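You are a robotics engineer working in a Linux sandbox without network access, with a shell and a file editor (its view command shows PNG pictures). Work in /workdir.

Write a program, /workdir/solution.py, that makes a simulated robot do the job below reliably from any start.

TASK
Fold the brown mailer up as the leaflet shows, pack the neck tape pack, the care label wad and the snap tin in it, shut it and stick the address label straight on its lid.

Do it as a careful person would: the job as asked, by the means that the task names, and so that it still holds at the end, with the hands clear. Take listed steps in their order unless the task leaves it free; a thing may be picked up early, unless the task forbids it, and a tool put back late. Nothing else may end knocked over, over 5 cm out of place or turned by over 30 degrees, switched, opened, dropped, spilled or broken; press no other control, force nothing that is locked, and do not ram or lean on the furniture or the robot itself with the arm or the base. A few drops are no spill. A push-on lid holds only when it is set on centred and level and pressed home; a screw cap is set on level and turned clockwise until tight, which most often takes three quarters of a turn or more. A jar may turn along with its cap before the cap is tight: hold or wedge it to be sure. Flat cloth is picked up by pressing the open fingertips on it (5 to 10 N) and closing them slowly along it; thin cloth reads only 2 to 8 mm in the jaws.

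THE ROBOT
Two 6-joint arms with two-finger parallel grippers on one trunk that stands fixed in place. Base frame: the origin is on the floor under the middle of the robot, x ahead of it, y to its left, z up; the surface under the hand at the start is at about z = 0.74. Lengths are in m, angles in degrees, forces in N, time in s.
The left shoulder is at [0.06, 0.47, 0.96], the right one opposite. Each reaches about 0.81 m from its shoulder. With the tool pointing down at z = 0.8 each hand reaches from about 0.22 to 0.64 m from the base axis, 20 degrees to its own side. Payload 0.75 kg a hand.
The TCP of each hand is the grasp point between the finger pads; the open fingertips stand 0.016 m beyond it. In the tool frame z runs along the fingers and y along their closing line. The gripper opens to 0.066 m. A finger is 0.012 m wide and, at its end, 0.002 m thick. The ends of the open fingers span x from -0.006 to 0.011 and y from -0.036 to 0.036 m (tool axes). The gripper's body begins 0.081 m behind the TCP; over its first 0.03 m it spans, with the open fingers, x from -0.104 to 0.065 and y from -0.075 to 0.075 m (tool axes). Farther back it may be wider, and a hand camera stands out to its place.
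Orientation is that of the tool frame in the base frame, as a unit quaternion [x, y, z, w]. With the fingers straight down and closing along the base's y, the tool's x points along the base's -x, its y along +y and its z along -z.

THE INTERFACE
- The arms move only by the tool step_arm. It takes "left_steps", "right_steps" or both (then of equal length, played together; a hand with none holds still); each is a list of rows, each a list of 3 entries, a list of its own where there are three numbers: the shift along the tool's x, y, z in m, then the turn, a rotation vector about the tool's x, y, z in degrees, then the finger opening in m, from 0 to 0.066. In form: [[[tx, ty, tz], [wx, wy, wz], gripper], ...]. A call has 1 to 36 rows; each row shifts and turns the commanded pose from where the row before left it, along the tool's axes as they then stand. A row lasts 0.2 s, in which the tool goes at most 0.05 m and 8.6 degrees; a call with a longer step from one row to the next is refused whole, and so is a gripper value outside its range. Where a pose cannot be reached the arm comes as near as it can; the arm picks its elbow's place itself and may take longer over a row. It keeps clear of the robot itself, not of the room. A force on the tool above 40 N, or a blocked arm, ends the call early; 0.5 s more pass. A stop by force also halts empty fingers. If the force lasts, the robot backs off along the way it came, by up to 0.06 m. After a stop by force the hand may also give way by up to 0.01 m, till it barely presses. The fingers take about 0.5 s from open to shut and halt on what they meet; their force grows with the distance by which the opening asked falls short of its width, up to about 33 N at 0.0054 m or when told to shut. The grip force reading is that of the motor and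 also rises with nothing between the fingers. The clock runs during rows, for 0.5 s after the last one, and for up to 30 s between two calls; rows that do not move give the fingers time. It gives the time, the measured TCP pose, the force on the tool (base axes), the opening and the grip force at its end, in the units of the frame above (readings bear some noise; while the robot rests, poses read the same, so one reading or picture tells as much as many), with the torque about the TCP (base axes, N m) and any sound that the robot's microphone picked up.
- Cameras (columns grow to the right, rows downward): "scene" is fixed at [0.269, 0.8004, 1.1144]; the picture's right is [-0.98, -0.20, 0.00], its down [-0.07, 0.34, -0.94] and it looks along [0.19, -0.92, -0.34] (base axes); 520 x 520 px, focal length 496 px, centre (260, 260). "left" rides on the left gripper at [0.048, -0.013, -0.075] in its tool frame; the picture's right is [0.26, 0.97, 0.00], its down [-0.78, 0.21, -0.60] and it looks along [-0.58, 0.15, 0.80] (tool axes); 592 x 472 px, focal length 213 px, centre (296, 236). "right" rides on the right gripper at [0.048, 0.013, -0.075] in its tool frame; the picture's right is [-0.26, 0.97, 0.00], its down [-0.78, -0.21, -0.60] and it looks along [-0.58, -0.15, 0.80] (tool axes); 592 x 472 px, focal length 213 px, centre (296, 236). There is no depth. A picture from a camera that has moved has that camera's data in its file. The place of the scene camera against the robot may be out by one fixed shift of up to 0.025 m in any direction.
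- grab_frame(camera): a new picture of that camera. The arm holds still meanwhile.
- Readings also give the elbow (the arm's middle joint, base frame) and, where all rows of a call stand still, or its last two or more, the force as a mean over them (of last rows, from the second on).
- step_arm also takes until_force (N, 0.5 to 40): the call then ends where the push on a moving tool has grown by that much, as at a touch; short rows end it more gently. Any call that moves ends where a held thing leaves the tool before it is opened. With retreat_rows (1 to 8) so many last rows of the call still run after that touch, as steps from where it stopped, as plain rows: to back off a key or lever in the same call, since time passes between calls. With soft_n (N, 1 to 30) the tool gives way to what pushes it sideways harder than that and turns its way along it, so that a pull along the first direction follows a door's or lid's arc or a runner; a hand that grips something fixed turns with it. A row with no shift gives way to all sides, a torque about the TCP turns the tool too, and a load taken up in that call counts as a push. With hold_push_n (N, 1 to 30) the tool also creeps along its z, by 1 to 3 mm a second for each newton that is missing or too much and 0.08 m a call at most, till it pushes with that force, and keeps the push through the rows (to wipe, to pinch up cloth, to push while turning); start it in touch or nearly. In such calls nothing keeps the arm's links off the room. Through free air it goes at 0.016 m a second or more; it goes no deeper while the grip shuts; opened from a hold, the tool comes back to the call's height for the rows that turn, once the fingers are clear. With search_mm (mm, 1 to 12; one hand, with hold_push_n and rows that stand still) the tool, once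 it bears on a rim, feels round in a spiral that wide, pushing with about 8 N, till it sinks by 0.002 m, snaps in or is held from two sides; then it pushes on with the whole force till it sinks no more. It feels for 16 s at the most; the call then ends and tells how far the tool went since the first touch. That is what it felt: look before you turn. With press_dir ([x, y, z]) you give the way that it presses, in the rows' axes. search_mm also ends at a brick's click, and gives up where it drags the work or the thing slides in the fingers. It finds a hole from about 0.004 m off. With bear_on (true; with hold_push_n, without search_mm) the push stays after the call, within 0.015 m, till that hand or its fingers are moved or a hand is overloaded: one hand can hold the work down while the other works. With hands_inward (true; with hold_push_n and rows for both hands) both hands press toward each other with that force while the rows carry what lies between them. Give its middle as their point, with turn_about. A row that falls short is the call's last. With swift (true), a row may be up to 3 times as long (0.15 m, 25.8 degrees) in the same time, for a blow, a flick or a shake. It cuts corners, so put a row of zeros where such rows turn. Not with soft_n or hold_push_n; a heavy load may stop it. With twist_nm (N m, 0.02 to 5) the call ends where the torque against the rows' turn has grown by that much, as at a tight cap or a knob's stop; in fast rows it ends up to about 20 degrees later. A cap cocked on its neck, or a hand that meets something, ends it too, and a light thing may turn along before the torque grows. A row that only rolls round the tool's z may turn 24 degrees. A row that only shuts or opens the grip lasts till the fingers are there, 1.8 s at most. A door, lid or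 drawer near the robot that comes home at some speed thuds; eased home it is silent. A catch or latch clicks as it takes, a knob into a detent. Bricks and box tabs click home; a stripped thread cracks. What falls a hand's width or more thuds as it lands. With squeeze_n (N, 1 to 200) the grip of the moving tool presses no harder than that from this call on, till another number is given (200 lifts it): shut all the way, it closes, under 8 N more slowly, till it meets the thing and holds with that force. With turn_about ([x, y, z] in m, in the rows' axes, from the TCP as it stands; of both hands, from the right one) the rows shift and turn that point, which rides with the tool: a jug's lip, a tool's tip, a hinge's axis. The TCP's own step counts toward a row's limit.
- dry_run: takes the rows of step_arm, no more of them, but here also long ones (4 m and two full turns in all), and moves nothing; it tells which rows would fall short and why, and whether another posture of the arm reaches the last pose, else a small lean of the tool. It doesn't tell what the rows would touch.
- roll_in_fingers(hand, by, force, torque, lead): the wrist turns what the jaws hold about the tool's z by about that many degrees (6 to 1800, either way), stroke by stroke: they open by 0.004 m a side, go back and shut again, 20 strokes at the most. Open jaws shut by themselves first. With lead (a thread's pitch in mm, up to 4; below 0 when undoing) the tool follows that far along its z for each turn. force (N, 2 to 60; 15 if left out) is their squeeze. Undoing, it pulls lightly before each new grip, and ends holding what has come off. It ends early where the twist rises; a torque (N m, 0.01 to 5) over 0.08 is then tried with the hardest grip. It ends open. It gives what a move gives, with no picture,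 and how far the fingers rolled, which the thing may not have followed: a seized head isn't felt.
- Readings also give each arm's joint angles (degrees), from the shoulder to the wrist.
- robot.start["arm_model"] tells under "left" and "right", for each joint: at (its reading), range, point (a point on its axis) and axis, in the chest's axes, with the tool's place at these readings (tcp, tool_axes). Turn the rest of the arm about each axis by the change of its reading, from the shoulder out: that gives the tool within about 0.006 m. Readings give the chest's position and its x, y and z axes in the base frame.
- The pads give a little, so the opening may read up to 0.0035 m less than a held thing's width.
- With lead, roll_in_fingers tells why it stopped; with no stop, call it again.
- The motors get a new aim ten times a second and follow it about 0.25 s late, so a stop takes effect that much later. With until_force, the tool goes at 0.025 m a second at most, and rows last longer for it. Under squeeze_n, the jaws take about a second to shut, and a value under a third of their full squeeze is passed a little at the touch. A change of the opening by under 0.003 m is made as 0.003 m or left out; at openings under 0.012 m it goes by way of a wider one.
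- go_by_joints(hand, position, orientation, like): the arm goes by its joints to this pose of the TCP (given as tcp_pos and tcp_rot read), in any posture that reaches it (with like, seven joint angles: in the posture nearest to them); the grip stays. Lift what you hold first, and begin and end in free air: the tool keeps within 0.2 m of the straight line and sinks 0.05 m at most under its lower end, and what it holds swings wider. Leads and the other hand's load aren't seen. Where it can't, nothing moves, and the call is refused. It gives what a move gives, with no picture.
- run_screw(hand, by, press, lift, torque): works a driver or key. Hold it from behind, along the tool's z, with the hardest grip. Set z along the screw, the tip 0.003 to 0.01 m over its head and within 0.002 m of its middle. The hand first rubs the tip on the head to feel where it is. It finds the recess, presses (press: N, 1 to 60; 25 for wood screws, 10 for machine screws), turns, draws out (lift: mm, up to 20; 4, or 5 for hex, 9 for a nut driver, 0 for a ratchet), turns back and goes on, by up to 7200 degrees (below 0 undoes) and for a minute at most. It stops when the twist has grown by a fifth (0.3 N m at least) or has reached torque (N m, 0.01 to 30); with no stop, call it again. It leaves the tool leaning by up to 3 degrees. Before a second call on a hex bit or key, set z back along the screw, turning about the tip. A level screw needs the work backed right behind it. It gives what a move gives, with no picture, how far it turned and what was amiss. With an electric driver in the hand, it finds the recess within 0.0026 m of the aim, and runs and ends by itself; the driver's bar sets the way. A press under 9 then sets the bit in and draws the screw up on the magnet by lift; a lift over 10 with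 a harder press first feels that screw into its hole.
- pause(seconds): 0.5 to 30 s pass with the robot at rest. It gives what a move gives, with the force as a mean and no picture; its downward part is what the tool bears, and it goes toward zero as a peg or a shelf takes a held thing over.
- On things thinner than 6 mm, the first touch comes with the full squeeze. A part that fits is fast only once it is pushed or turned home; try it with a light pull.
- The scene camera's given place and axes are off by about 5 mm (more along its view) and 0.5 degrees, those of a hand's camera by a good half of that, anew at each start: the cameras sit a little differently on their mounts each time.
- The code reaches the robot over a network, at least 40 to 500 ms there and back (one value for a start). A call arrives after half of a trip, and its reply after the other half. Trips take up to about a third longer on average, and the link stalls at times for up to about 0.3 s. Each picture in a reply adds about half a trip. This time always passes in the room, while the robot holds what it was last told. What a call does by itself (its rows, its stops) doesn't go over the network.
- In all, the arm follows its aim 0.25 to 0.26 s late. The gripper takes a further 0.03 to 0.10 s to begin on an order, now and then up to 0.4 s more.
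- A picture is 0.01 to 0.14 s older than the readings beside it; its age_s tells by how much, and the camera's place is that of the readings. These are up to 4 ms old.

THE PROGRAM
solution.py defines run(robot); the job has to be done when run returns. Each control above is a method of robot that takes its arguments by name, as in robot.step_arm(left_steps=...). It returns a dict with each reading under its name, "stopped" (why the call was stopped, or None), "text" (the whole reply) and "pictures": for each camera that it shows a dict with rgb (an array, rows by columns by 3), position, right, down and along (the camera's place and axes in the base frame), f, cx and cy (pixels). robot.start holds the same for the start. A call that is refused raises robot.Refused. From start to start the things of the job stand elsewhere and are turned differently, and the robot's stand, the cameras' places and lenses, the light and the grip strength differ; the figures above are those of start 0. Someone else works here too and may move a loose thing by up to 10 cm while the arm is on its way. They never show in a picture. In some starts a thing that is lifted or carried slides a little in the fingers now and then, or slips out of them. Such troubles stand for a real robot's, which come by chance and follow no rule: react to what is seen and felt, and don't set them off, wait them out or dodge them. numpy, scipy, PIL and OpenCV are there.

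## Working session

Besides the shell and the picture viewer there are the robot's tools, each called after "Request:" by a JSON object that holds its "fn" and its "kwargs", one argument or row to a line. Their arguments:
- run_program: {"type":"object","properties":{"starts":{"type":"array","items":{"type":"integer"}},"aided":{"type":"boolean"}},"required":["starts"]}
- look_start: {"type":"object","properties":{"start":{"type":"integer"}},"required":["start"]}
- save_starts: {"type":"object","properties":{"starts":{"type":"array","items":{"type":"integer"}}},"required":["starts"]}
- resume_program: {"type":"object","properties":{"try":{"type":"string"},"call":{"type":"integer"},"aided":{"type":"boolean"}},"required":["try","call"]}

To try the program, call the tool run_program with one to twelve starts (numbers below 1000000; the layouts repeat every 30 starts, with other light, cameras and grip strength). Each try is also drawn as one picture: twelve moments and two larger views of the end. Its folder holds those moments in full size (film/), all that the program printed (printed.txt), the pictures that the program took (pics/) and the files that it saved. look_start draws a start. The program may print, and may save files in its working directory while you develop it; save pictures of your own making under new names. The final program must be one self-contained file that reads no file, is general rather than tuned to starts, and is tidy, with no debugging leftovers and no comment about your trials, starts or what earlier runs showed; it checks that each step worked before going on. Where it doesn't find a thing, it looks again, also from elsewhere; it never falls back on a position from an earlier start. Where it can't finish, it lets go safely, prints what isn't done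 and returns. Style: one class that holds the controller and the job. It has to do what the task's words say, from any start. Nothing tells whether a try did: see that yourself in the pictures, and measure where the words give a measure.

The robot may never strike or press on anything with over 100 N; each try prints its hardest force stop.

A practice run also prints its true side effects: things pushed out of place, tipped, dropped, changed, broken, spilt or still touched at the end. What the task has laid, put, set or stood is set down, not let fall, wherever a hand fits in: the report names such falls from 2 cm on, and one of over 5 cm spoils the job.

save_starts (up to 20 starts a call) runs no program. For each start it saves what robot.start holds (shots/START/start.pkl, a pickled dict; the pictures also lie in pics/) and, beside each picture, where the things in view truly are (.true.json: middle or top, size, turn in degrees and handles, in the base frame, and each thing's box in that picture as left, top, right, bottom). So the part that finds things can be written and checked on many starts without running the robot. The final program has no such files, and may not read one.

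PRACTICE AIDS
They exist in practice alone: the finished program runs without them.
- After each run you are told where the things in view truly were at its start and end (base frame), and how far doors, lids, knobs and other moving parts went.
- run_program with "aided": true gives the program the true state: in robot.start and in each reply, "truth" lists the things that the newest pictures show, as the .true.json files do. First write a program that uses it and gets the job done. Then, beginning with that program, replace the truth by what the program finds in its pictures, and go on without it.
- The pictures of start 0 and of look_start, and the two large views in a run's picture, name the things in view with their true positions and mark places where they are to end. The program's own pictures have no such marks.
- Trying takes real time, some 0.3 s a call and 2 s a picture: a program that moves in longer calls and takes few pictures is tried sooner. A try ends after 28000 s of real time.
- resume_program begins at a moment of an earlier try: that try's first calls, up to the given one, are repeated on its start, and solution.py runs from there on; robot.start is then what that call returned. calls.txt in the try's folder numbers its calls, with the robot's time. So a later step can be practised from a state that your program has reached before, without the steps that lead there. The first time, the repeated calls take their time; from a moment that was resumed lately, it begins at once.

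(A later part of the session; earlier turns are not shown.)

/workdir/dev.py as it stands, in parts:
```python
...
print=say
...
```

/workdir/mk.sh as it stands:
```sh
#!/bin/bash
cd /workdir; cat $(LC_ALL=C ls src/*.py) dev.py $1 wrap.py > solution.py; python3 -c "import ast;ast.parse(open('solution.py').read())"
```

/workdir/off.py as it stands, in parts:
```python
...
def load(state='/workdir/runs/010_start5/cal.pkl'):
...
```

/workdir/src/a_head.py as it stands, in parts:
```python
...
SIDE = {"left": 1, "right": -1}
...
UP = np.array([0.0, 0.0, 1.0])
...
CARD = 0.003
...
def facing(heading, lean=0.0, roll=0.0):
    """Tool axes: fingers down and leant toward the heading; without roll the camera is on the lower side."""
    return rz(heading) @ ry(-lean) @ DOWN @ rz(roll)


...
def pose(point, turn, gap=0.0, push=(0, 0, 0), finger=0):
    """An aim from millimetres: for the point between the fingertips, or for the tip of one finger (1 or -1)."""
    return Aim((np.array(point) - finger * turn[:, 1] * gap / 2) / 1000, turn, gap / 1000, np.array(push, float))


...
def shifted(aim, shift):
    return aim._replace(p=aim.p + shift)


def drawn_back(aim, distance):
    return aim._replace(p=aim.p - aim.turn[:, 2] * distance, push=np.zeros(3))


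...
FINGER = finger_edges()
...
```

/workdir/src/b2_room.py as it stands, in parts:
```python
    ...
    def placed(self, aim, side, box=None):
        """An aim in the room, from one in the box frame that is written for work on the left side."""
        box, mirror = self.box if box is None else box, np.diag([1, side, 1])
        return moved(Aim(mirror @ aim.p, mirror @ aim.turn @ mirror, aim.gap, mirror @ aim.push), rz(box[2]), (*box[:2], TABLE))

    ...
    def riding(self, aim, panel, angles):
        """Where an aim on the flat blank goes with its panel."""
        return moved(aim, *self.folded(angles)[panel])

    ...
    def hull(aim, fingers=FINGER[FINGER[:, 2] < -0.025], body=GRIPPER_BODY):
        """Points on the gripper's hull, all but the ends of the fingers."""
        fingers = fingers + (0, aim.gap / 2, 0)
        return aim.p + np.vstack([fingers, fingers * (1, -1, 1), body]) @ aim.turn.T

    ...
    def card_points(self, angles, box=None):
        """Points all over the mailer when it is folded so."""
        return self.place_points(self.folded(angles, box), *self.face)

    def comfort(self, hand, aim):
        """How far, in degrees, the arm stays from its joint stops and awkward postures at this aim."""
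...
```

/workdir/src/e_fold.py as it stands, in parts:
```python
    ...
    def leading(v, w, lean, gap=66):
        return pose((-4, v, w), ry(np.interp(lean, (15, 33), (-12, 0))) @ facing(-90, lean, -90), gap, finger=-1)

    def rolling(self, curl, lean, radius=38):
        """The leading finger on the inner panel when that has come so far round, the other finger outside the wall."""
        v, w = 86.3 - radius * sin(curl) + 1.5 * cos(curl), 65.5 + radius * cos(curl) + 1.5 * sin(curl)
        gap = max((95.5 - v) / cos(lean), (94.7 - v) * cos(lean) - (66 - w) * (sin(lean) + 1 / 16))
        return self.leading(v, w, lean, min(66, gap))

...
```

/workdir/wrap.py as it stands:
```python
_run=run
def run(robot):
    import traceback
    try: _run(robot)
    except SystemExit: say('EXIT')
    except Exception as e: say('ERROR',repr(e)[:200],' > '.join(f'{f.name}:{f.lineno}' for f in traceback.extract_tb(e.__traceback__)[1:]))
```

```bash
cd /workdir && cat off.py; cat > t2.py <<'E'
from off import load
import numpy as np, itertools
from scipy.spatial import cKDTree
g,_=load(); globals().update({k:g[k] for k in ('pose','facing','FINGER','UP','CARD','shifted','Aim','SIDE','drawn_back')})
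class R: start={}; Refused=Exception
j=g['Dev'](R(),'/workdir/runs/064_start5/left.pkl'); j.box=np.array([0.33,0.08,0]); j.obstacles=cKDTree([[9,9,9]])
base=dict(j.angles); base.update({'lid':-28,'back':88,'front':89,'left outer':90,'left top':85,'left inner':95,'left wing':14,'right front ear':88,'right back ear':88})
C=[]
for o,t,i in ((0,0,0),(50,5,15),(90,0,0),(90,15,15),(90,30,30),(90,45,45),(90,60,60),(90,80,60)):
    P=j.card_points({**base,'right outer':o,'right top':t,'right inner':i}); C.append(P[P[:,2]>0.008])
C=cKDTree(np.vstack(C))
A=[j.leading(*s) for s in ((135, 96, 35), (100, 100, 35), (69, 86, 35), (55, 76, 34))]+[j.rolling(*s) for s in ((90,33),(105,29),(120,25))]
A+=[j.riding(pose((0, 207, 1.5), g['rz'](85 / 8) @ facing(-90, 90, -90), 0), "left inner", {"left outer": 85, "left top": 4, "left inner": 4})]
O=cKDTree(np.vstack([j.hull(a,FINGER) for a in A])*(1,-1,1))
res=[]
for u,v,h,l,r,gap in itertools.product((-15,-5,5,15),(25,35,45,55),(0,-15,-30,-45,-60,-75,-90),(5,10,15,20,26),(0,30,60,90,-30,-60,-90),(0,)):
    a=pose((u,v,0),facing(h,l,r),gap); a=shifted(a,UP*(CARD-j.hull(a,FINGER)[:,2].min()))
    H=np.vstack([j.hull(drawn_back(a,d)) for d in (0,0.03,0.06)])
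    c=C.query(H)[0].min()*1000
    if c<8: continue
    o=O.query(H)[0].min()*1000
    e=min(j.comfort(hd,j.placed(a,SIDE[hd],np.array([0.33,y*SIDE[hd],yaw]))) for hd in ('left',) for y in (-0.1,0.02,0.17) for yaw in (-15,15))
    res.append((min(c,o/2,e*2),c,o,e,u,v,h,l,r))
for r in sorted(res)[::-1][:15]: print(np.round(r))
E
python3 t2.py
```

```text
import glob,pickle,numpy as np,os
os.makedirs('/tmp/off',exist_ok=True)
def load(state='/workdir/runs/010_start5/cal.pkl'):
    g={}
    src=''.join(open(f).read() for f in sorted(glob.glob('/workdir/src/*.py'))+['/workdir/dev.py']); g['SRC']=src
    src=src.replace("open('moves.pkl'","open('/tmp/off/moves.pkl'").replace("open('out.txt','w')","__import__('sys').stdout")
    exec(compile(src,'sol','exec'),g)
    class R: start={}; Refused=Exception
    return g,g['Dev'](R(),state)


def check(g,j,tag,aims,angles={}):
    from scipy.spatial.distance import cdist
    C=j.card_points(angles,j.box); names=list(g['PANELS']); P={}; o=tag+': '
    for h,a in aims.items():
        pts=j.hull(a); P[h]=pts; d=cdist(pts,C).min(0)
        near=sorted(((d[j.face[1]==i].min(),n) for i,n in enumerate(names)))[:3]
        q=j.joints_for(h,a.p,a.turn)
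        o+=f"{h[0]} q={None if q is None else np.round(q).astype(int)} ease={j.comfort(h,a):.0f} low={1000*(pts[:,2].min()-0.74):.0f} "+' '.join(f'{k}:{v*1000:.0f}' for v,k in near if v<0.02)+' | '
    if len(P)==2: o+=f"hands {1000*cdist(*P.values()).min():.0f}"
    print(o)
def show(b,n=5):
    print(len(b))
    for x in b[:n]: print('   ',round(x[1]*1000),round(x[2]),np.array(x[3])*1000,x[4:7])
[ 11.  11.  23.   8.   5.  35. -30.  10. -90.]
[ 11.  13.  22.   7.   5.  35. -15.  15. -90.]
[ 11.  11.  25.   9.   5.  35. -30.  15. -90.]
[ 11.  11.  27.   6.  -5.  45. -15.   5. -90.]
[ 10.  13.  21.   6.  15.  35. -15.  15. -90.]
[ 10.  10.  22.   9.   5.  35. -30.  15. -60.]
[ 10.  10.  20.   8.   5.  25. -60.  15.  90.]
[ 10.  11.  20.   8. -15.  45. -90.   5.  90.]
[ 10.  12.  19.   5.   5.  35. -15.  10. -90.]
[ 10.  10.  19.   6.  15.  35. -15.  15. -60.]
[ 10.  12.  19.  10.   5.  25. -45.  15.  90.]
[  9.  11.  19.   5.  -5.  35. -15.  10. -90.]
[  9.   9.  20.   9.  -5.  35. -75.  10.  90.]
[  9.   9.  19.   8.  -5.  35. -30.  15. -30.]
[  9.  10.  18.   7.   5.  35. -15.  15. -60.]
```

```bash
cd /workdir && ls && wc -l src/*.py dev.py wrap.py mk.sh last.sh mock.py off.py t2.py e3*.py && cat src/a_head.py src/b1_arm.py
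```

```text
dbg
design.py
dev.py
e29.py
e32.py
e33.py
e34.py
e35.py
last.sh
lay.py
mk.sh
mock.py
mont.py
moves.pkl
off.py
old
pics
runs
shots
solution.py
src
start0
t1.py
t2.py
truth.py
wrap.py
  174 src/a_head.py
  233 src/b1_arm.py
   95 src/b2_room.py
  300 src/c_see.py
   42 src/d_job.py
  263 src/e_fold.py
   69 dev.py
    6 wrap.py
    2 mk.sh
    7 last.sh
   51 mock.py
   24 off.py
   24 t2.py
   10 e32.py
   14 e33.py
   21 e34.py
   18 e35.py
 1353 total
"""Folds a roll-end mailer, packs it, shuts it and labels it.

Lengths are in metres and angles in degrees. The box frame has its origin under
the middle of the mailer's floor, u toward the lid, v to the left and w up.
"""
import re
from collections import namedtuple

import cv2
import numpy as np
from scipy.ndimage import map_coordinates
from scipy.spatial import cKDTree
from scipy.spatial.transform import Rotation

HANDS = ("left", "right")
SIDE = {"left": 1, "right": -1}
OTHER = {"left": "right", "right": "left"}
UP = np.array([0.0, 0.0, 1.0])
DOWN = np.diag([-1.0, 1.0, -1.0])
TABLE = 0.74
PLINTH = (0.184, 0.86)  # the robot's plinth: below this height the hands keep ahead of this x
OPEN = 0.066
ROW_TIME = 0.2
NEAR = 0.02  # a camera sees nothing nearer than this

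# The arm: links, joint ranges, stiffness (N m a degree) and where the fingertips end.
UPPER_ARM = np.array([0.06, 0.0, 0.3])
FOREARM = 0.3
HAND = 0.1997
TIP = 0.016
RANGES = np.array([[-173, 173], [-102, 68], [14, 176], [-173, 173], [-103, 124], [-173, 173]])
STIFFNESS = np.radians([130.0, 190.0, 230.0, 30.0, 60.0, 20.0])

# Spread of an arm's unknowns: joint zeros, joint give, joint play, camera shift and turn, foot shift and tilt.
ARM_SPREAD = np.array([1.0, 0.6, 0.6, 2.0, 2.0, 2.5] + [0.03, 0.08, 0.3, 0.3] + [0.1, 0.1]
                      + [0.0025] * 3 + [0.25] * 3 + [0.001] * 3 + [0.15] * 2)

CARD = 0.003
Aim = namedtuple("Aim", "p turn gap push", defaults=(None, (0.0, 0.0, 0.0)))
Panel = namedtuple("Panel", "parent hinge out outline")


def rot(vector):
    """Rotation matrix of a rotation vector in degrees."""
    return cv2.Rodrigues(np.radians(np.asarray(vector, float)))[0]


def rotvec(matrix):
    return Rotation.from_matrix(matrix).as_rotvec(degrees=True)


def rx(angle):
    return rot([angle, 0, 0])


def ry(angle):
    return rot([0, angle, 0])


def rz(angle):
    return rot([0, 0, angle])


def unit(vector):
    vector = np.asarray(vector, float)
    return vector / (np.linalg.norm(vector, axis=-1, keepdims=True) + 1e-12)


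def wrap(angle, period=360.0):
    return (angle + period / 2) % period - period / 2


def facing(heading, lean=0.0, roll=0.0):
    """Tool axes: fingers down and leant toward the heading; without roll the camera is on the lower side."""
    return rz(heading) @ ry(-lean) @ DOWN @ rz(roll)


def pointing(along, camera):
    """Tool axes from the way the fingers point and the side the camera is on."""
    z = unit(along)
    x = unit(camera - z * np.dot(camera, z))
    return np.column_stack([x, np.cross(z, x), z])


def pose(point, turn, gap=0.0, push=(0, 0, 0), finger=0):
    """An aim from millimetres: for the point between the fingertips, or for the tip of one finger (1 or -1)."""
    return Aim((np.array(point) - finger * turn[:, 1] * gap / 2) / 1000, turn, gap / 1000, np.array(push, float))


def moved(aim, turn, shift):
    return Aim(turn @ aim.p + shift, turn @ aim.turn, aim.gap, turn @ aim.push)


def pushing(aim, *force):
    return aim._replace(push=np.array(force, float))


def shifted(aim, shift):
    return aim._replace(p=aim.p + shift)


def drawn_back(aim, distance):
    return aim._replace(p=aim.p - aim.turn[:, 2] * distance, push=np.zeros(3))


def sin(angle):
    return np.sin(np.radians(angle))


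def cos(angle):
    return np.cos(np.radians(angle))


def mailer_panels():
    """The blank as it lies flat: each panel's parent, hinge, way out from the hinge and outline (mm)."""
    def mirrored(half):
        return half + [(u, -v) for u, v in half[::-1]]

    panels = {
        "floor": (None, (0, 0), (1, 0), mirrored([(-56.6, 93.2), (56.6, 93.2)])),
        "front": ("floor", (-56.6, 0), (-1, 0),
                  mirrored([(-109.3, 0.1), (-112.3, 7.3), (-119.6, 10.3), (-119.6, 90), (-56.6, 90)])),
        "back": ("floor", (56.6, 0), (1, 0), mirrored([(56.6, 90), (119.6, 90)])),
        "lid": ("back", (119.6, 0), (1, 0), mirrored([(119.6, 82.3), (229, 82.3)])),
        "tuck": ("lid", (229, 0), (1, 0), mirrored([(229, 77.6), (268.7, 77.6), (281.4, 72.3), (286.7, 59.6)])),
    }
    ear = [(59.7, 90), (59.7, 139.7), (62.7, 142.7), (101.8, 142.7), (116.8, 115.9), (116.8, 90)]
    inner = [(53.9, 163.2), (51, 224.7), (39, 224.7), (38, 227.5), (20, 227.5), (19, 224.7)]
    wing = [(122, 81.6), (126.5, 98.3), (136, 111.6), (149, 122.8), (166, 136.3), (204.2, 136.3), (223.1, 83),
            (223.1, 81.6)]
    sided = {
        "front ear": ("front", 90, [(-u, v) for u, v in ear]),
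        "back ear": ("back", 90, ear),
        "outer": ("floor", 93.2, [(-58.1, 93.2), (-58.1, 156.3), (58.1, 156.3), (58.1, 93.2)]),
        "top": ("outer", 156.3, [(-53.9, 156.3), (-53.9, 163.2), (53.9, 163.2), (53.9, 156.3)]),
        "inner": ("top", 163.2, inner + [(-u, v) for u, v in inner[::-1]]),
        "wing": ("lid", 81.6, wing),
    }
    for hand, side in SIDE.items():
        for name, (parent, hinge, outline) in sided.items():
            parent = f"{hand} {parent}" if parent in sided else parent
            panels[f"{hand} {name}"] = (parent, (0, side * hinge), (0, side), [(u, side * v) for u, v in outline])
    return {name: Panel(parent, np.array([*hinge, 500 * CARD]) / 1000, np.array([*out, 0.0]), np.array(outline) / 1000)
            for name, (parent, hinge, out, outline) in panels.items()}


def block(xs, ys, behind, step=15):
    """Points all over a block of the gripper (mm; tool axes, from the fingertips)."""
    spans = [np.linspace(a, b, max(2, round((b - a) / step) + 1)) for a, b in (xs, ys, behind)]
    return np.stack(np.meshgrid(*spans), -1).reshape(-1, 3) * (0.001, 0.001, -0.001)


def finger_edges():
    """Points along the four edges of the finger on the +y side (tool axes, from its tip)."""
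    behind = np.r_[0:56:4, 60:90:8]
    width = np.interp(behind, (0, 14, 40, 55, 70), (7, 8.5, 21, 28, 24))
    faces = (behind / 16, np.interp(behind, (0, 40, 55), (2.5, 21, 25)))
    return np.vstack([np.c_[2 + side * width, face, -behind] for side in (-1, 1) for face in faces]) / 1000


FINGER = finger_edges()
GRIPPER_BODY = np.vstack([block((-30, 30), (-75, 75), (97, 112)), block((-35, 30), (-30, 30), (125, 230), 30),
                          block((-110, -50), (-25, 25), (112, 150), 20), block((45, 65), (-25, 25), (83, 105), 20)])
PANELS = mailer_panels()
SLOTS = [np.array([(17.5, 84.6), (41.5, 84.6), (41.5, 89.3), (17.5, 89.3)]) * (su, sv) / 1000
         for su in (1, -1) for sv in (1, -1)]
LID_PINCH = pose((170, 66, 1.5), pointing((-sin(33), -cos(33), 0), np.array([1.0, 0, 0])))
FRONT_PINCH = pose((-100, 40, 1.5), pointing((cos(12), -sin(12), 0), np.array([0, 1.0, 0])))


class Setback(Exception):
    """A step did not work and could not be mended."""


class MailerJob:
    def __init__(self, robot):
        self.robot = robot
        self.reading = robot.start
        self.shoulder = {h: np.array(robot.start["arm_model"][h]["point"][1]) + robot.start["chest position"]
                         for h in HANDS}
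        self.errors = {h: np.zeros(len(ARM_SPREAD)) for h in HANDS}
        self.mount, self.command, self.aim, self.planned = {}, {}, {}, {}
        self.slack = {h: np.zeros(6) for h in HANDS}
        self.trim = {h: np.zeros((2, 6)) for h in HANDS}
        for h in HANDS:
            p, turn = self.read_pose(h)
            picture = robot.start["pictures"][h]
            self.mount[h] = (turn.T @ (picture["position"] - p), turn.T @ self.given_axes(picture))
            self.take_over(h, OPEN)
        self.box = np.zeros(3)
        self.angles = dict.fromkeys(PANELS, 0.0)
        self.scene_pose = None
        self.prepare_model()

    # ---------------------------------------------------------------- kinematics

    def chain(self, hand, q):
        """Joint axes, points on them, and the TCP's place and axes for these joint angles."""
        s, shoulder = -SIDE[hand], self.shoulder[hand]
        waist = rz(s * q[0])
        upper = waist @ ry(q[1])
        fore = upper @ ry(q[2])
        elbow = shoulder + upper @ UPPER_ARM
        wrist = elbow + fore[:, 2] * FOREARM
        pitch = fore @ rz(s * q[3]) @ ry(q[4])
        turn = pitch @ rz(s * q[5])
        axes = np.array([s * UP, upper[:, 1], upper[:, 1], s * fore[:, 2], pitch[:, 1], s * turn[:, 2]])
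        return axes, np.array([shoulder, shoulder, elbow, wrist, wrist, wrist]), wrist + turn[:, 2] * HAND, turn

    def solve(self, hand, p, turn, near=None):
        """Joint angles that put the TCP there, or None where it is too far."""
        s = -SIDE[hand]
        wrist = p - turn[:, 2] * HAND - self.shoulder[hand]
        upper, offset = np.linalg.norm(UPPER_ARM), np.arctan2(UPPER_ARM[0], UPPER_ARM[2])
        cosine = (wrist @ wrist - upper ** 2 - FOREARM ** 2) / (2 * upper * FOREARM)
        if abs(cosine) > 1:
            return None
        bend = np.arccos(cosine)
        lean = np.arctan2(np.hypot(*wrist[:2]), wrist[2]) - np.arctan2(FOREARM * np.sin(bend), upper + FOREARM * cosine)
        waist, q1, q2 = np.degrees([np.arctan2(wrist[1], wrist[0]), lean - offset, bend + offset])
        m = (rz(waist) @ ry(q1 + q2)).T @ turn
        a, b, c = np.degrees([np.arctan2(m[1, 2], m[0, 2]), np.arccos(np.clip(m[2, 2], -1, 1)),
                              np.arctan2(m[2, 1], -m[2, 0])])
        ways = [np.array([s * waist, q1, q2, s * a, b, s * c]),
                np.array([s * waist, q1, q2, wrap(s * a + 180), -b, wrap(s * c + 180)])]
        return ways[0] if near is None else min(ways, key=lambda q: abs(wrap(q - near)).sum())

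    def load(self, hand, q):
        """The torque that the arm's own weight puts on each joint."""
        axes, points, _, turn = self.chain(hand, q)
        masses = ((1, 0.8, 0.25 * points[1] + 0.75 * points[2]), (2, 0.75, (points[2] + points[3]) / 2),
                  (4, 0.75, points[3] + 0.085 * turn[:, 2]))
        torque = np.zeros(6)
        for last, mass, middle in masses:
            arm = middle - points
            torque[:last + 1] += (9.8 * mass * (arm[:, 0] * axes[:, 1] - arm[:, 1] * axes[:, 0]))[:last + 1]
        return torque

    def joint_errors(self, hand, q, errors):
        torque = self.load(hand, q)
        shift = errors[:6].copy()
        shift[1:5] += errors[6:10] * torque[1:5]
        shift[3:5] += errors[10:12] * np.tanh(torque[3:5] / 0.05)
        return shift

    def true_pose(self, hand, q, errors=None):
        """Where the TCP truly is at these joint readings."""
        errors = self.errors[hand] if errors is None else errors
        p, turn = self.chain(hand, q + self.joint_errors(hand, q, errors))[2:]
        tilt = rot([*errors[21:23], 0])
        return self.shoulder[hand] + errors[18:21] + tilt @ (p - self.shoulder[hand]), tilt @ turn

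    def joints_for(self, hand, tip, turn, near=None):
        """The joint readings at which the fingertips truly stand there, or None out of reach."""
        errors = self.errors[hand]
        back = rot([*errors[21:23], 0]).T
        p = self.shoulder[hand] + back @ (tip - TIP * turn[:, 2] - self.shoulder[hand] - errors[18:21])
        q = self.solve(hand, p, back @ turn, near)
        if q is None:
            return None
        q = q - self.joint_errors(hand, q, errors)
        return q if np.all((q > RANGES[:, 0]) & (q < RANGES[:, 1])) else None

    def read_pose(self, hand):
        turn = Rotation.from_quat(self.reading[f"{hand}_tcp_rot"]).as_matrix()
        return np.array(self.reading[f"{hand}_tcp_pos"]), turn

    def joints(self, hand):
        coarse = np.delete(self.reading[f"{hand}_joint angles"], 2)
        fine = self.solve(hand, *self.read_pose(hand), coarse)
        return coarse if fine is None or abs(fine - coarse).max() > 1 else (fine + coarse) / 2

    def tip(self, hand):
        """The true place of the fingertips and the tool's axes."""
        p, turn = self.true_pose(hand, self.joints(hand))
        return p + TIP * turn[:, 2], turn

    # ---------------------------------------------------------------- motion

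    def send(self, rows, **options):
        self.reading = self.robot.step_arm(**{f"{hand}_steps": steps for hand, steps in rows.items()}, **options)
        self.clicks += self.reading["text"].count("click")

    def take_over(self, hand, gap):
        """Carries on from the measured pose, which is what the robot commands after a stop."""
        self.command[hand] = self.read_pose(hand)
        self.aim[hand] = Aim(*self.tip(hand), gap)
        self.planned[hand] = self.joints(hand)

    def jump(self, hand, tip, turn):
        """Goes by the joints to a pose in free air, which also pins down the commanded pose."""
        q = self.joints_for(hand, tip, turn)
        p, axes = self.chain(hand, q)[2:]
        self.reading = self.robot.go_by_joints(hand=hand, position=p.tolist(), like=np.insert(q, 2, 0).tolist(),
                                               orientation=Rotation.from_matrix(axes).as_quat().tolist())
        self.take_over(hand, self.aim[hand].gap)
        if not self.reading["stopped"]:
            self.command[hand] = (p, axes)

    def lead(self, hand, q, slack):
        """How far the command has to lead each joint against its friction and sag."""
        torque = self.load(hand, q)
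        friction = np.array([0.19, 0.5 + 0.08 * abs(torque[1]), 0.45, 0.18, 0.27, 0.17])
        sag = np.array([0, 0.2, 0.17, 0, 0.1, 0]) + np.array([0, 0.17, 0, 0.8, 0.55, 0]) * torque
        share = (slack + 1) / 2
        return slack * friction - sag + (1 - share) * self.trim[hand][0] + share * self.trim[hand][1]

    def give(self, hand, q, aim):
        """How far the command has to lie beyond each joint for the fingertips to push as the aim asks."""
        axes, points = self.chain(hand, q)[:2]
        return np.cross(axes, aim.p - points) @ np.asarray(aim.push) / STIFFNESS

    def rows_to(self, hand, aims):
        """Rows of step_arm that take the hand through these aims, one row each."""
        poses, q, slack = [], self.planned[hand], self.slack[hand]
        wanted = q + self.give(hand, q, self.aim[hand])
        for aim in aims:
            before, q = q, self.joints_for(hand, aim.p, aim.turn, q)
            if q is None or abs(q - before).max() > 60:
                raise Setback(f"the {hand} hand cannot reach {np.round(aim.p, 3)}")
            before, wanted = wanted, q + self.give(hand, q, aim)
            slack = np.clip(slack + (wanted - before) / 0.08, -1, 1)
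            poses.append((*self.chain(hand, wanted + self.lead(hand, q, slack))[2:], aim.gap))
        rows, (p, turn) = [], self.command[hand]
        for goal, axes, gap in poses:
            shift, spin = turn.T @ (goal - p), rotvec(turn.T @ axes)
            scale = max(1.0, np.linalg.norm(shift) / 0.049, np.linalg.norm(spin) / 8.5)
            rows.append([(shift / scale).tolist(), (spin / scale).tolist(), float(gap)])
            p, turn = p + turn @ shift / scale, turn @ rot(spin / scale)
        return rows, (p, turn), q, slack

    def move(self, paths, speed=0.12, spin=35.0, wait=0, free=True, carrying=False, **options):
        """Takes the hands through their aims together, in straight lines. Returns False after a stop.

        Springy card between the fingers can look like a lost load, so that only counts when carrying."""
        paths = {h: [path] if isinstance(path, Aim) else list(path) for h, path in paths.items()}
        steps, last = {h: [] for h in paths}, {h: self.aim[h] for h in paths}
        for i in range(max(map(len, paths.values()))):
            goals = {h: path[min(i, len(path) - 1)] for h, path in paths.items()}
            turns = {h: rotvec(last[h].turn.T @ goals[h].turn) for h in paths}
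            count = max(max(np.linalg.norm(goals[h].p - last[h].p) / speed, np.linalg.norm(turns[h]) / spin)
                        for h in paths)
            count = max(1, int(np.ceil(count / ROW_TIME - 1e-6)))
            for h, goal in goals.items():
                a, gap = last[h], last[h].gap if goal.gap is None else goal.gap
                steps[h] += [Aim(a.p + (goal.p - a.p) * t, a.turn @ rot(turns[h] * t), gap,
                                 np.add(a.push, np.subtract(goal.push, a.push) * t))
                             for t in np.arange(1, count + 1) / count]
                last[h] = steps[h][-1]
        for h in paths:
            steps[h] += [last[h]] * wait
            self.rows_to(h, steps[h][::2] + steps[h][-1:])
        first = 0
        while first < max(map(len, steps.values())):
            plans = {h: self.rows_to(h, steps[h][first:first + 36]) for h in paths}
            self.send({h: plan[0] for h, plan in plans.items()}, **options)
            for h, (rows, self.command[h], self.planned[h], self.slack[h]) in plans.items():
                self.aim[h] = steps[h][first + len(rows) - 1]
            if not self.reading["stopped"]:
                first += 36
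                continue
            self.after_stop(paths)
            row = re.search(r"row (\d+).*left the tool", self.reading["stopped"])
            if carrying or not row:
                return False
            first = min(first + int(row[1]), max(map(len, steps.values())) - 1)
        if free:
            for h in paths:
                self.learn_friction(h, 0.4)
        return True

    def after_stop(self, hands):
        for h in hands:
            self.take_over(h, self.aim[h].gap)

    def learn_friction(self, hand, gain):
        miss = self.planned[hand] - self.joints(hand)
        for row, way in enumerate((-1, 1)):
            driven = self.slack[hand] * way > 0.99
            self.trim[hand][row] = np.clip(self.trim[hand][row] + gain * miss * driven, -1.0, 1.0)

    def settle(self, *hands, within=0.0012, tries=3):
        """Nudges the joints until the fingertips stand at their aims."""
        for _ in range(tries):
            off = [h for h in hands if np.linalg.norm(self.tip(h)[0] - self.aim[h].p) > within]
            if not off:
                return
            for h in off:
                self.learn_friction(h, 0.5)
                self.planned[h] = self.joints(h)
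            self.move({h: self.aim[h] for h in off}, wait=1)

    def relax(self, hand):
        """Takes the lead against friction out of the command, so that the joints do not creep."""
        self.slack[hand] = np.zeros(6)
        rows, self.command[hand] = self.rows_to(hand, [self.aim[hand]])[:2]
        self.send({hand: rows})

    def grip(self, hand, gap, wait=2, **options):
        """Works the fingers alone and returns the opening that they reach (both in millimetres)."""
        gap = gap / 1000
        self.aim[hand] = self.aim[hand]._replace(gap=gap)
        self.send({hand: [[[0, 0, 0], [0, 0, 0], gap]] * wait}, **options)
        if self.reading["stopped"]:
            self.after_stop([hand])
        return 1000 * self.reading[f"{hand}_finger_gap"]
```

```bash
cd /workdir && cat src/b2_room.py src/d_job.py
```

```text
    # ---------------------------------------------------------------- clearances

    def placed(self, aim, side, box=None):
        """An aim in the room, from one in the box frame that is written for work on the left side."""
        box, mirror = self.box if box is None else box, np.diag([1, side, 1])
        return moved(Aim(mirror @ aim.p, mirror @ aim.turn @ mirror, aim.gap, mirror @ aim.push), rz(box[2]), (*box[:2], TABLE))

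    def play(self, hand, *aims, **options):
        """Takes a hand through aims in the box frame; they are written for the left hand and mirrored for the right."""
        return self.move({hand: [self.placed(aim, SIDE[hand]) for aim in aims]}, **options)

    def play_both(self, left, right, **options):
        return self.move({h: [self.placed(aim, SIDE[h]) for aim in aims] for h, aims in zip(HANDS, (left, right))},
                         **options)

    def press_on(self, hand, aim, force=14, above=0.06):
        """Brings the fingers down on flat card and leaves them pressing. Returns the aim that they press at."""
        aim = shifted(aim, UP * (CARD - self.hull(aim, FINGER)[:, 2].min()))
        self.reach(hand, drawn_back(aim, above))
        self.play(hand, shifted(aim, UP * 0.004), speed=0.08)
        self.play(hand, pushing(aim, 0, 0, -force), speed=0.02, free=False, wait=1)
        self.relax(hand)
        return pushing(aim, 0, 0, -force)

    def let_up(self, *hands, back=0.06):
        self.move({h: pushing(shifted(self.aim[h], UP * 0.006), 0, 0, 0) for h in hands}, speed=0.02, free=False)
        self.move({h: drawn_back(self.aim[h], back) for h in hands})

    def riding(self, aim, panel, angles):
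        """Where an aim on the flat blank goes with its panel."""
        return moved(aim, *self.folded(angles)[panel])

    def on_panel(self, hand, panel):
        """The aim on the flat blank that the hand has now, if it rides with this panel."""
        turn, shift = self.folded(self.angles, self.box)[panel]
        return self.placed(moved(self.aim[hand], turn.T, -turn.T @ shift - UP * TABLE), SIDE[hand], np.zeros(3))

    @staticmethod
    def hull(aim, fingers=FINGER[FINGER[:, 2] < -0.025], body=GRIPPER_BODY):
        """Points on the gripper's hull, all but the ends of the fingers."""
        fingers = fingers + (0, aim.gap / 2, 0)
        return aim.p + np.vstack([fingers, fingers * (1, -1, 1), body]) @ aim.turn.T

    def touching(self, aim, panel, angles, inside=False):
        """The aim, moved square to a panel until the fingers just touch its outer (or inner) face."""
        turn, shift = self.folded(angles)[panel]
        flat = (self.hull(aim, FINGER, np.zeros((0, 3))) - shift) @ turn
        cells = np.clip(flat[:, :2] * 2000 + (300.5, 500.5), 0, 999).astype(int)
        heights = flat[self.cover[cells[:, 0], cells[:, 1]] == list(PANELS).index(panel) + 1, 2]
        return shifted(aim, turn[:, 2] * (CARD - heights.min() if inside else -heights.max()))

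    def card_points(self, angles, box=None):
        """Points all over the mailer when it is folded so."""
        return self.place_points(self.folded(angles, box), *self.face)

    def comfort(self, hand, aim):
        """How far, in degrees, the arm stays from its joint stops and awkward postures at this aim."""
        q = self.joints_for(hand, aim.p, aim.turn)
        hull = self.hull(aim)
        if q is None or hull[hull[:, 2] < PLINTH[1], 0].min(initial=1) < PLINTH[0] or hull[:, 2].min() < TABLE + 0.006:
            return -1.0
        if self.obstacles.query(hull, distance_upper_bound=0.02)[0].min() < 0.015:
            return -2.0
        return min((q - RANGES[:, 0]).min(), (RANGES[:, 1] - q).min(), q[2] - 25, q[4] - 8)

    def travel(self, hand, goal):
        """Goes to an aim in free air by turning the joints, swerving toward the resting place as far as needed."""
        rest = self.rest_aim(hand)
        first, last, home = self.planned[hand], *(self.joints_for(hand, aim.p, aim.turn) for aim in (goal, rest))
        if last is None:
            raise Setback(f"the {hand} hand cannot reach {np.round(goal.p, 3)}")
        things = cKDTree(np.vstack([self.card_points(self.angles, self.box), self.obstacles.data,
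                                    self.hull(self.aim[OTHER[hand]])]))

        def room(aim):
            hull = self.hull(aim, FINGER[::3])
            return min(things.query(hull, distance_upper_bound=0.04)[0].min(), 0.03, hull[:, 2].min() - TABLE,
                       np.maximum(hull[:, 0] - PLINTH[0], hull[:, 2] - PLINTH[1]).min() + 0.02)

        routes = []
        for pull in (0.0, 0.2, 0.4, 0.7, 1.0):
            corners = [first, *(q + pull * (home - q) * (1, 1, 1, 1, 1, 0.5) for q in (first, last)), last]
            aims = []
            for a, b in zip(corners, corners[1:]):
                for q in np.linspace(a, b, int(np.ceil(max(abs(b - a) / (4, 4, 5, 7, 7, 7.5)))) + 1)[1:]:
                    p, turn = self.true_pose(hand, q)
                    aims.append(Aim(p + TIP * turn[:, 2], turn, goal.gap))
            routes.append((min(map(room, aims + [goal])), -pull, aims + [goal]))
            if routes[-1][0] > min(room(goal), room(self.aim[hand])) - 0.003:
                break
        return self.move({hand: max(routes, key=lambda route: route[:2])[2]}, speed=0.24, spin=42)

    def reach(self, hand, aim):
        return self.travel(hand, self.placed(aim, SIDE[hand]))
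    # ---------------------------------------------------------------- the job

    def facing(self, hand, heading, lean=0.0, roll=0.0):
        """Tool axes: fingers down and leant toward the heading, the camera on the side they lean away from."""
        return rz(heading) @ ry(-lean) @ DOWN @ rz(roll)

    def rest_aim(self, hand):
        return Aim(np.array([0.33, SIDE[hand] * 0.36, 0.98]), self.facing(hand, -SIDE[hand] * 40))

    def survey(self):
        """Finds the blank, and uses its known shape to learn where the hands and cameras truly are."""
        for h in sorted(HANDS, key=lambda h: -SIDE[h] * self.aim[h].p[1]):
            self.jump(h, np.array([0.33, SIDE[h] * 0.2, 1.0]), self.facing(h, -SIDE[h] * 25, -8))
        self.move({h: self.aim[h]._replace(gap=0.0) for h in HANDS}, wait=2)
        views = [self.look(h) for h in HANDS]
        if not self.find_blank(views):
            raise Setback("the mailer was not found")
        self.move({h: self.rest_aim(h) for h in HANDS}, speed=0.2)
        scene = self.look("scene")
        sightings = []
        for h in HANDS:
            s = SIDE[h]
            for u, v, w, heading, lean, roll in ((0.10, 0.05, 0.20, 30, 0, 0), (0.09, -0.02, 0.11, 50, 25, 0),
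                                                 (0.04, 0.04, 0.07, 60, 12, 70), (0.02, 0.10, 0.10, 60, -5, 20),
                                                 (0.0, 0.06, 0.08, 60, 10, -45), (0.08, 0.13, 0.06, 50, 15, 80),
                                                 (-0.03, 0.10, 0.13, 70, 20, -20)):
                tip = self.to_room((u, s * v, w))
                for extra in (0, 8, 16, 24, 32):
                    turn = self.facing(h, -s * heading, lean + extra, s * -roll)
                    q = self.joints_for(h, tip, turn)
                    if q is not None and q[2] > 25 and q[1] < 62:
                        self.move({h: Aim(tip, turn)}, speed=0.18, spin=40, wait=1)
                        view = self.look(h)
                        if self.sight_on_blank(view, (0.01, 3.0)):
                            sightings.append(view)
                        break
            self.move({h: [Aim(self.aim[h].p * (1, 1, 0) + (0, 0, 0.93), self.aim[h].turn), self.rest_aim(h)]}, speed=0.2)
        misfits = self.calibrate(sightings)
        print(len(sightings), np.round(misfits, 1))
        self.sightings = sightings
        self.scene0 = scene
```

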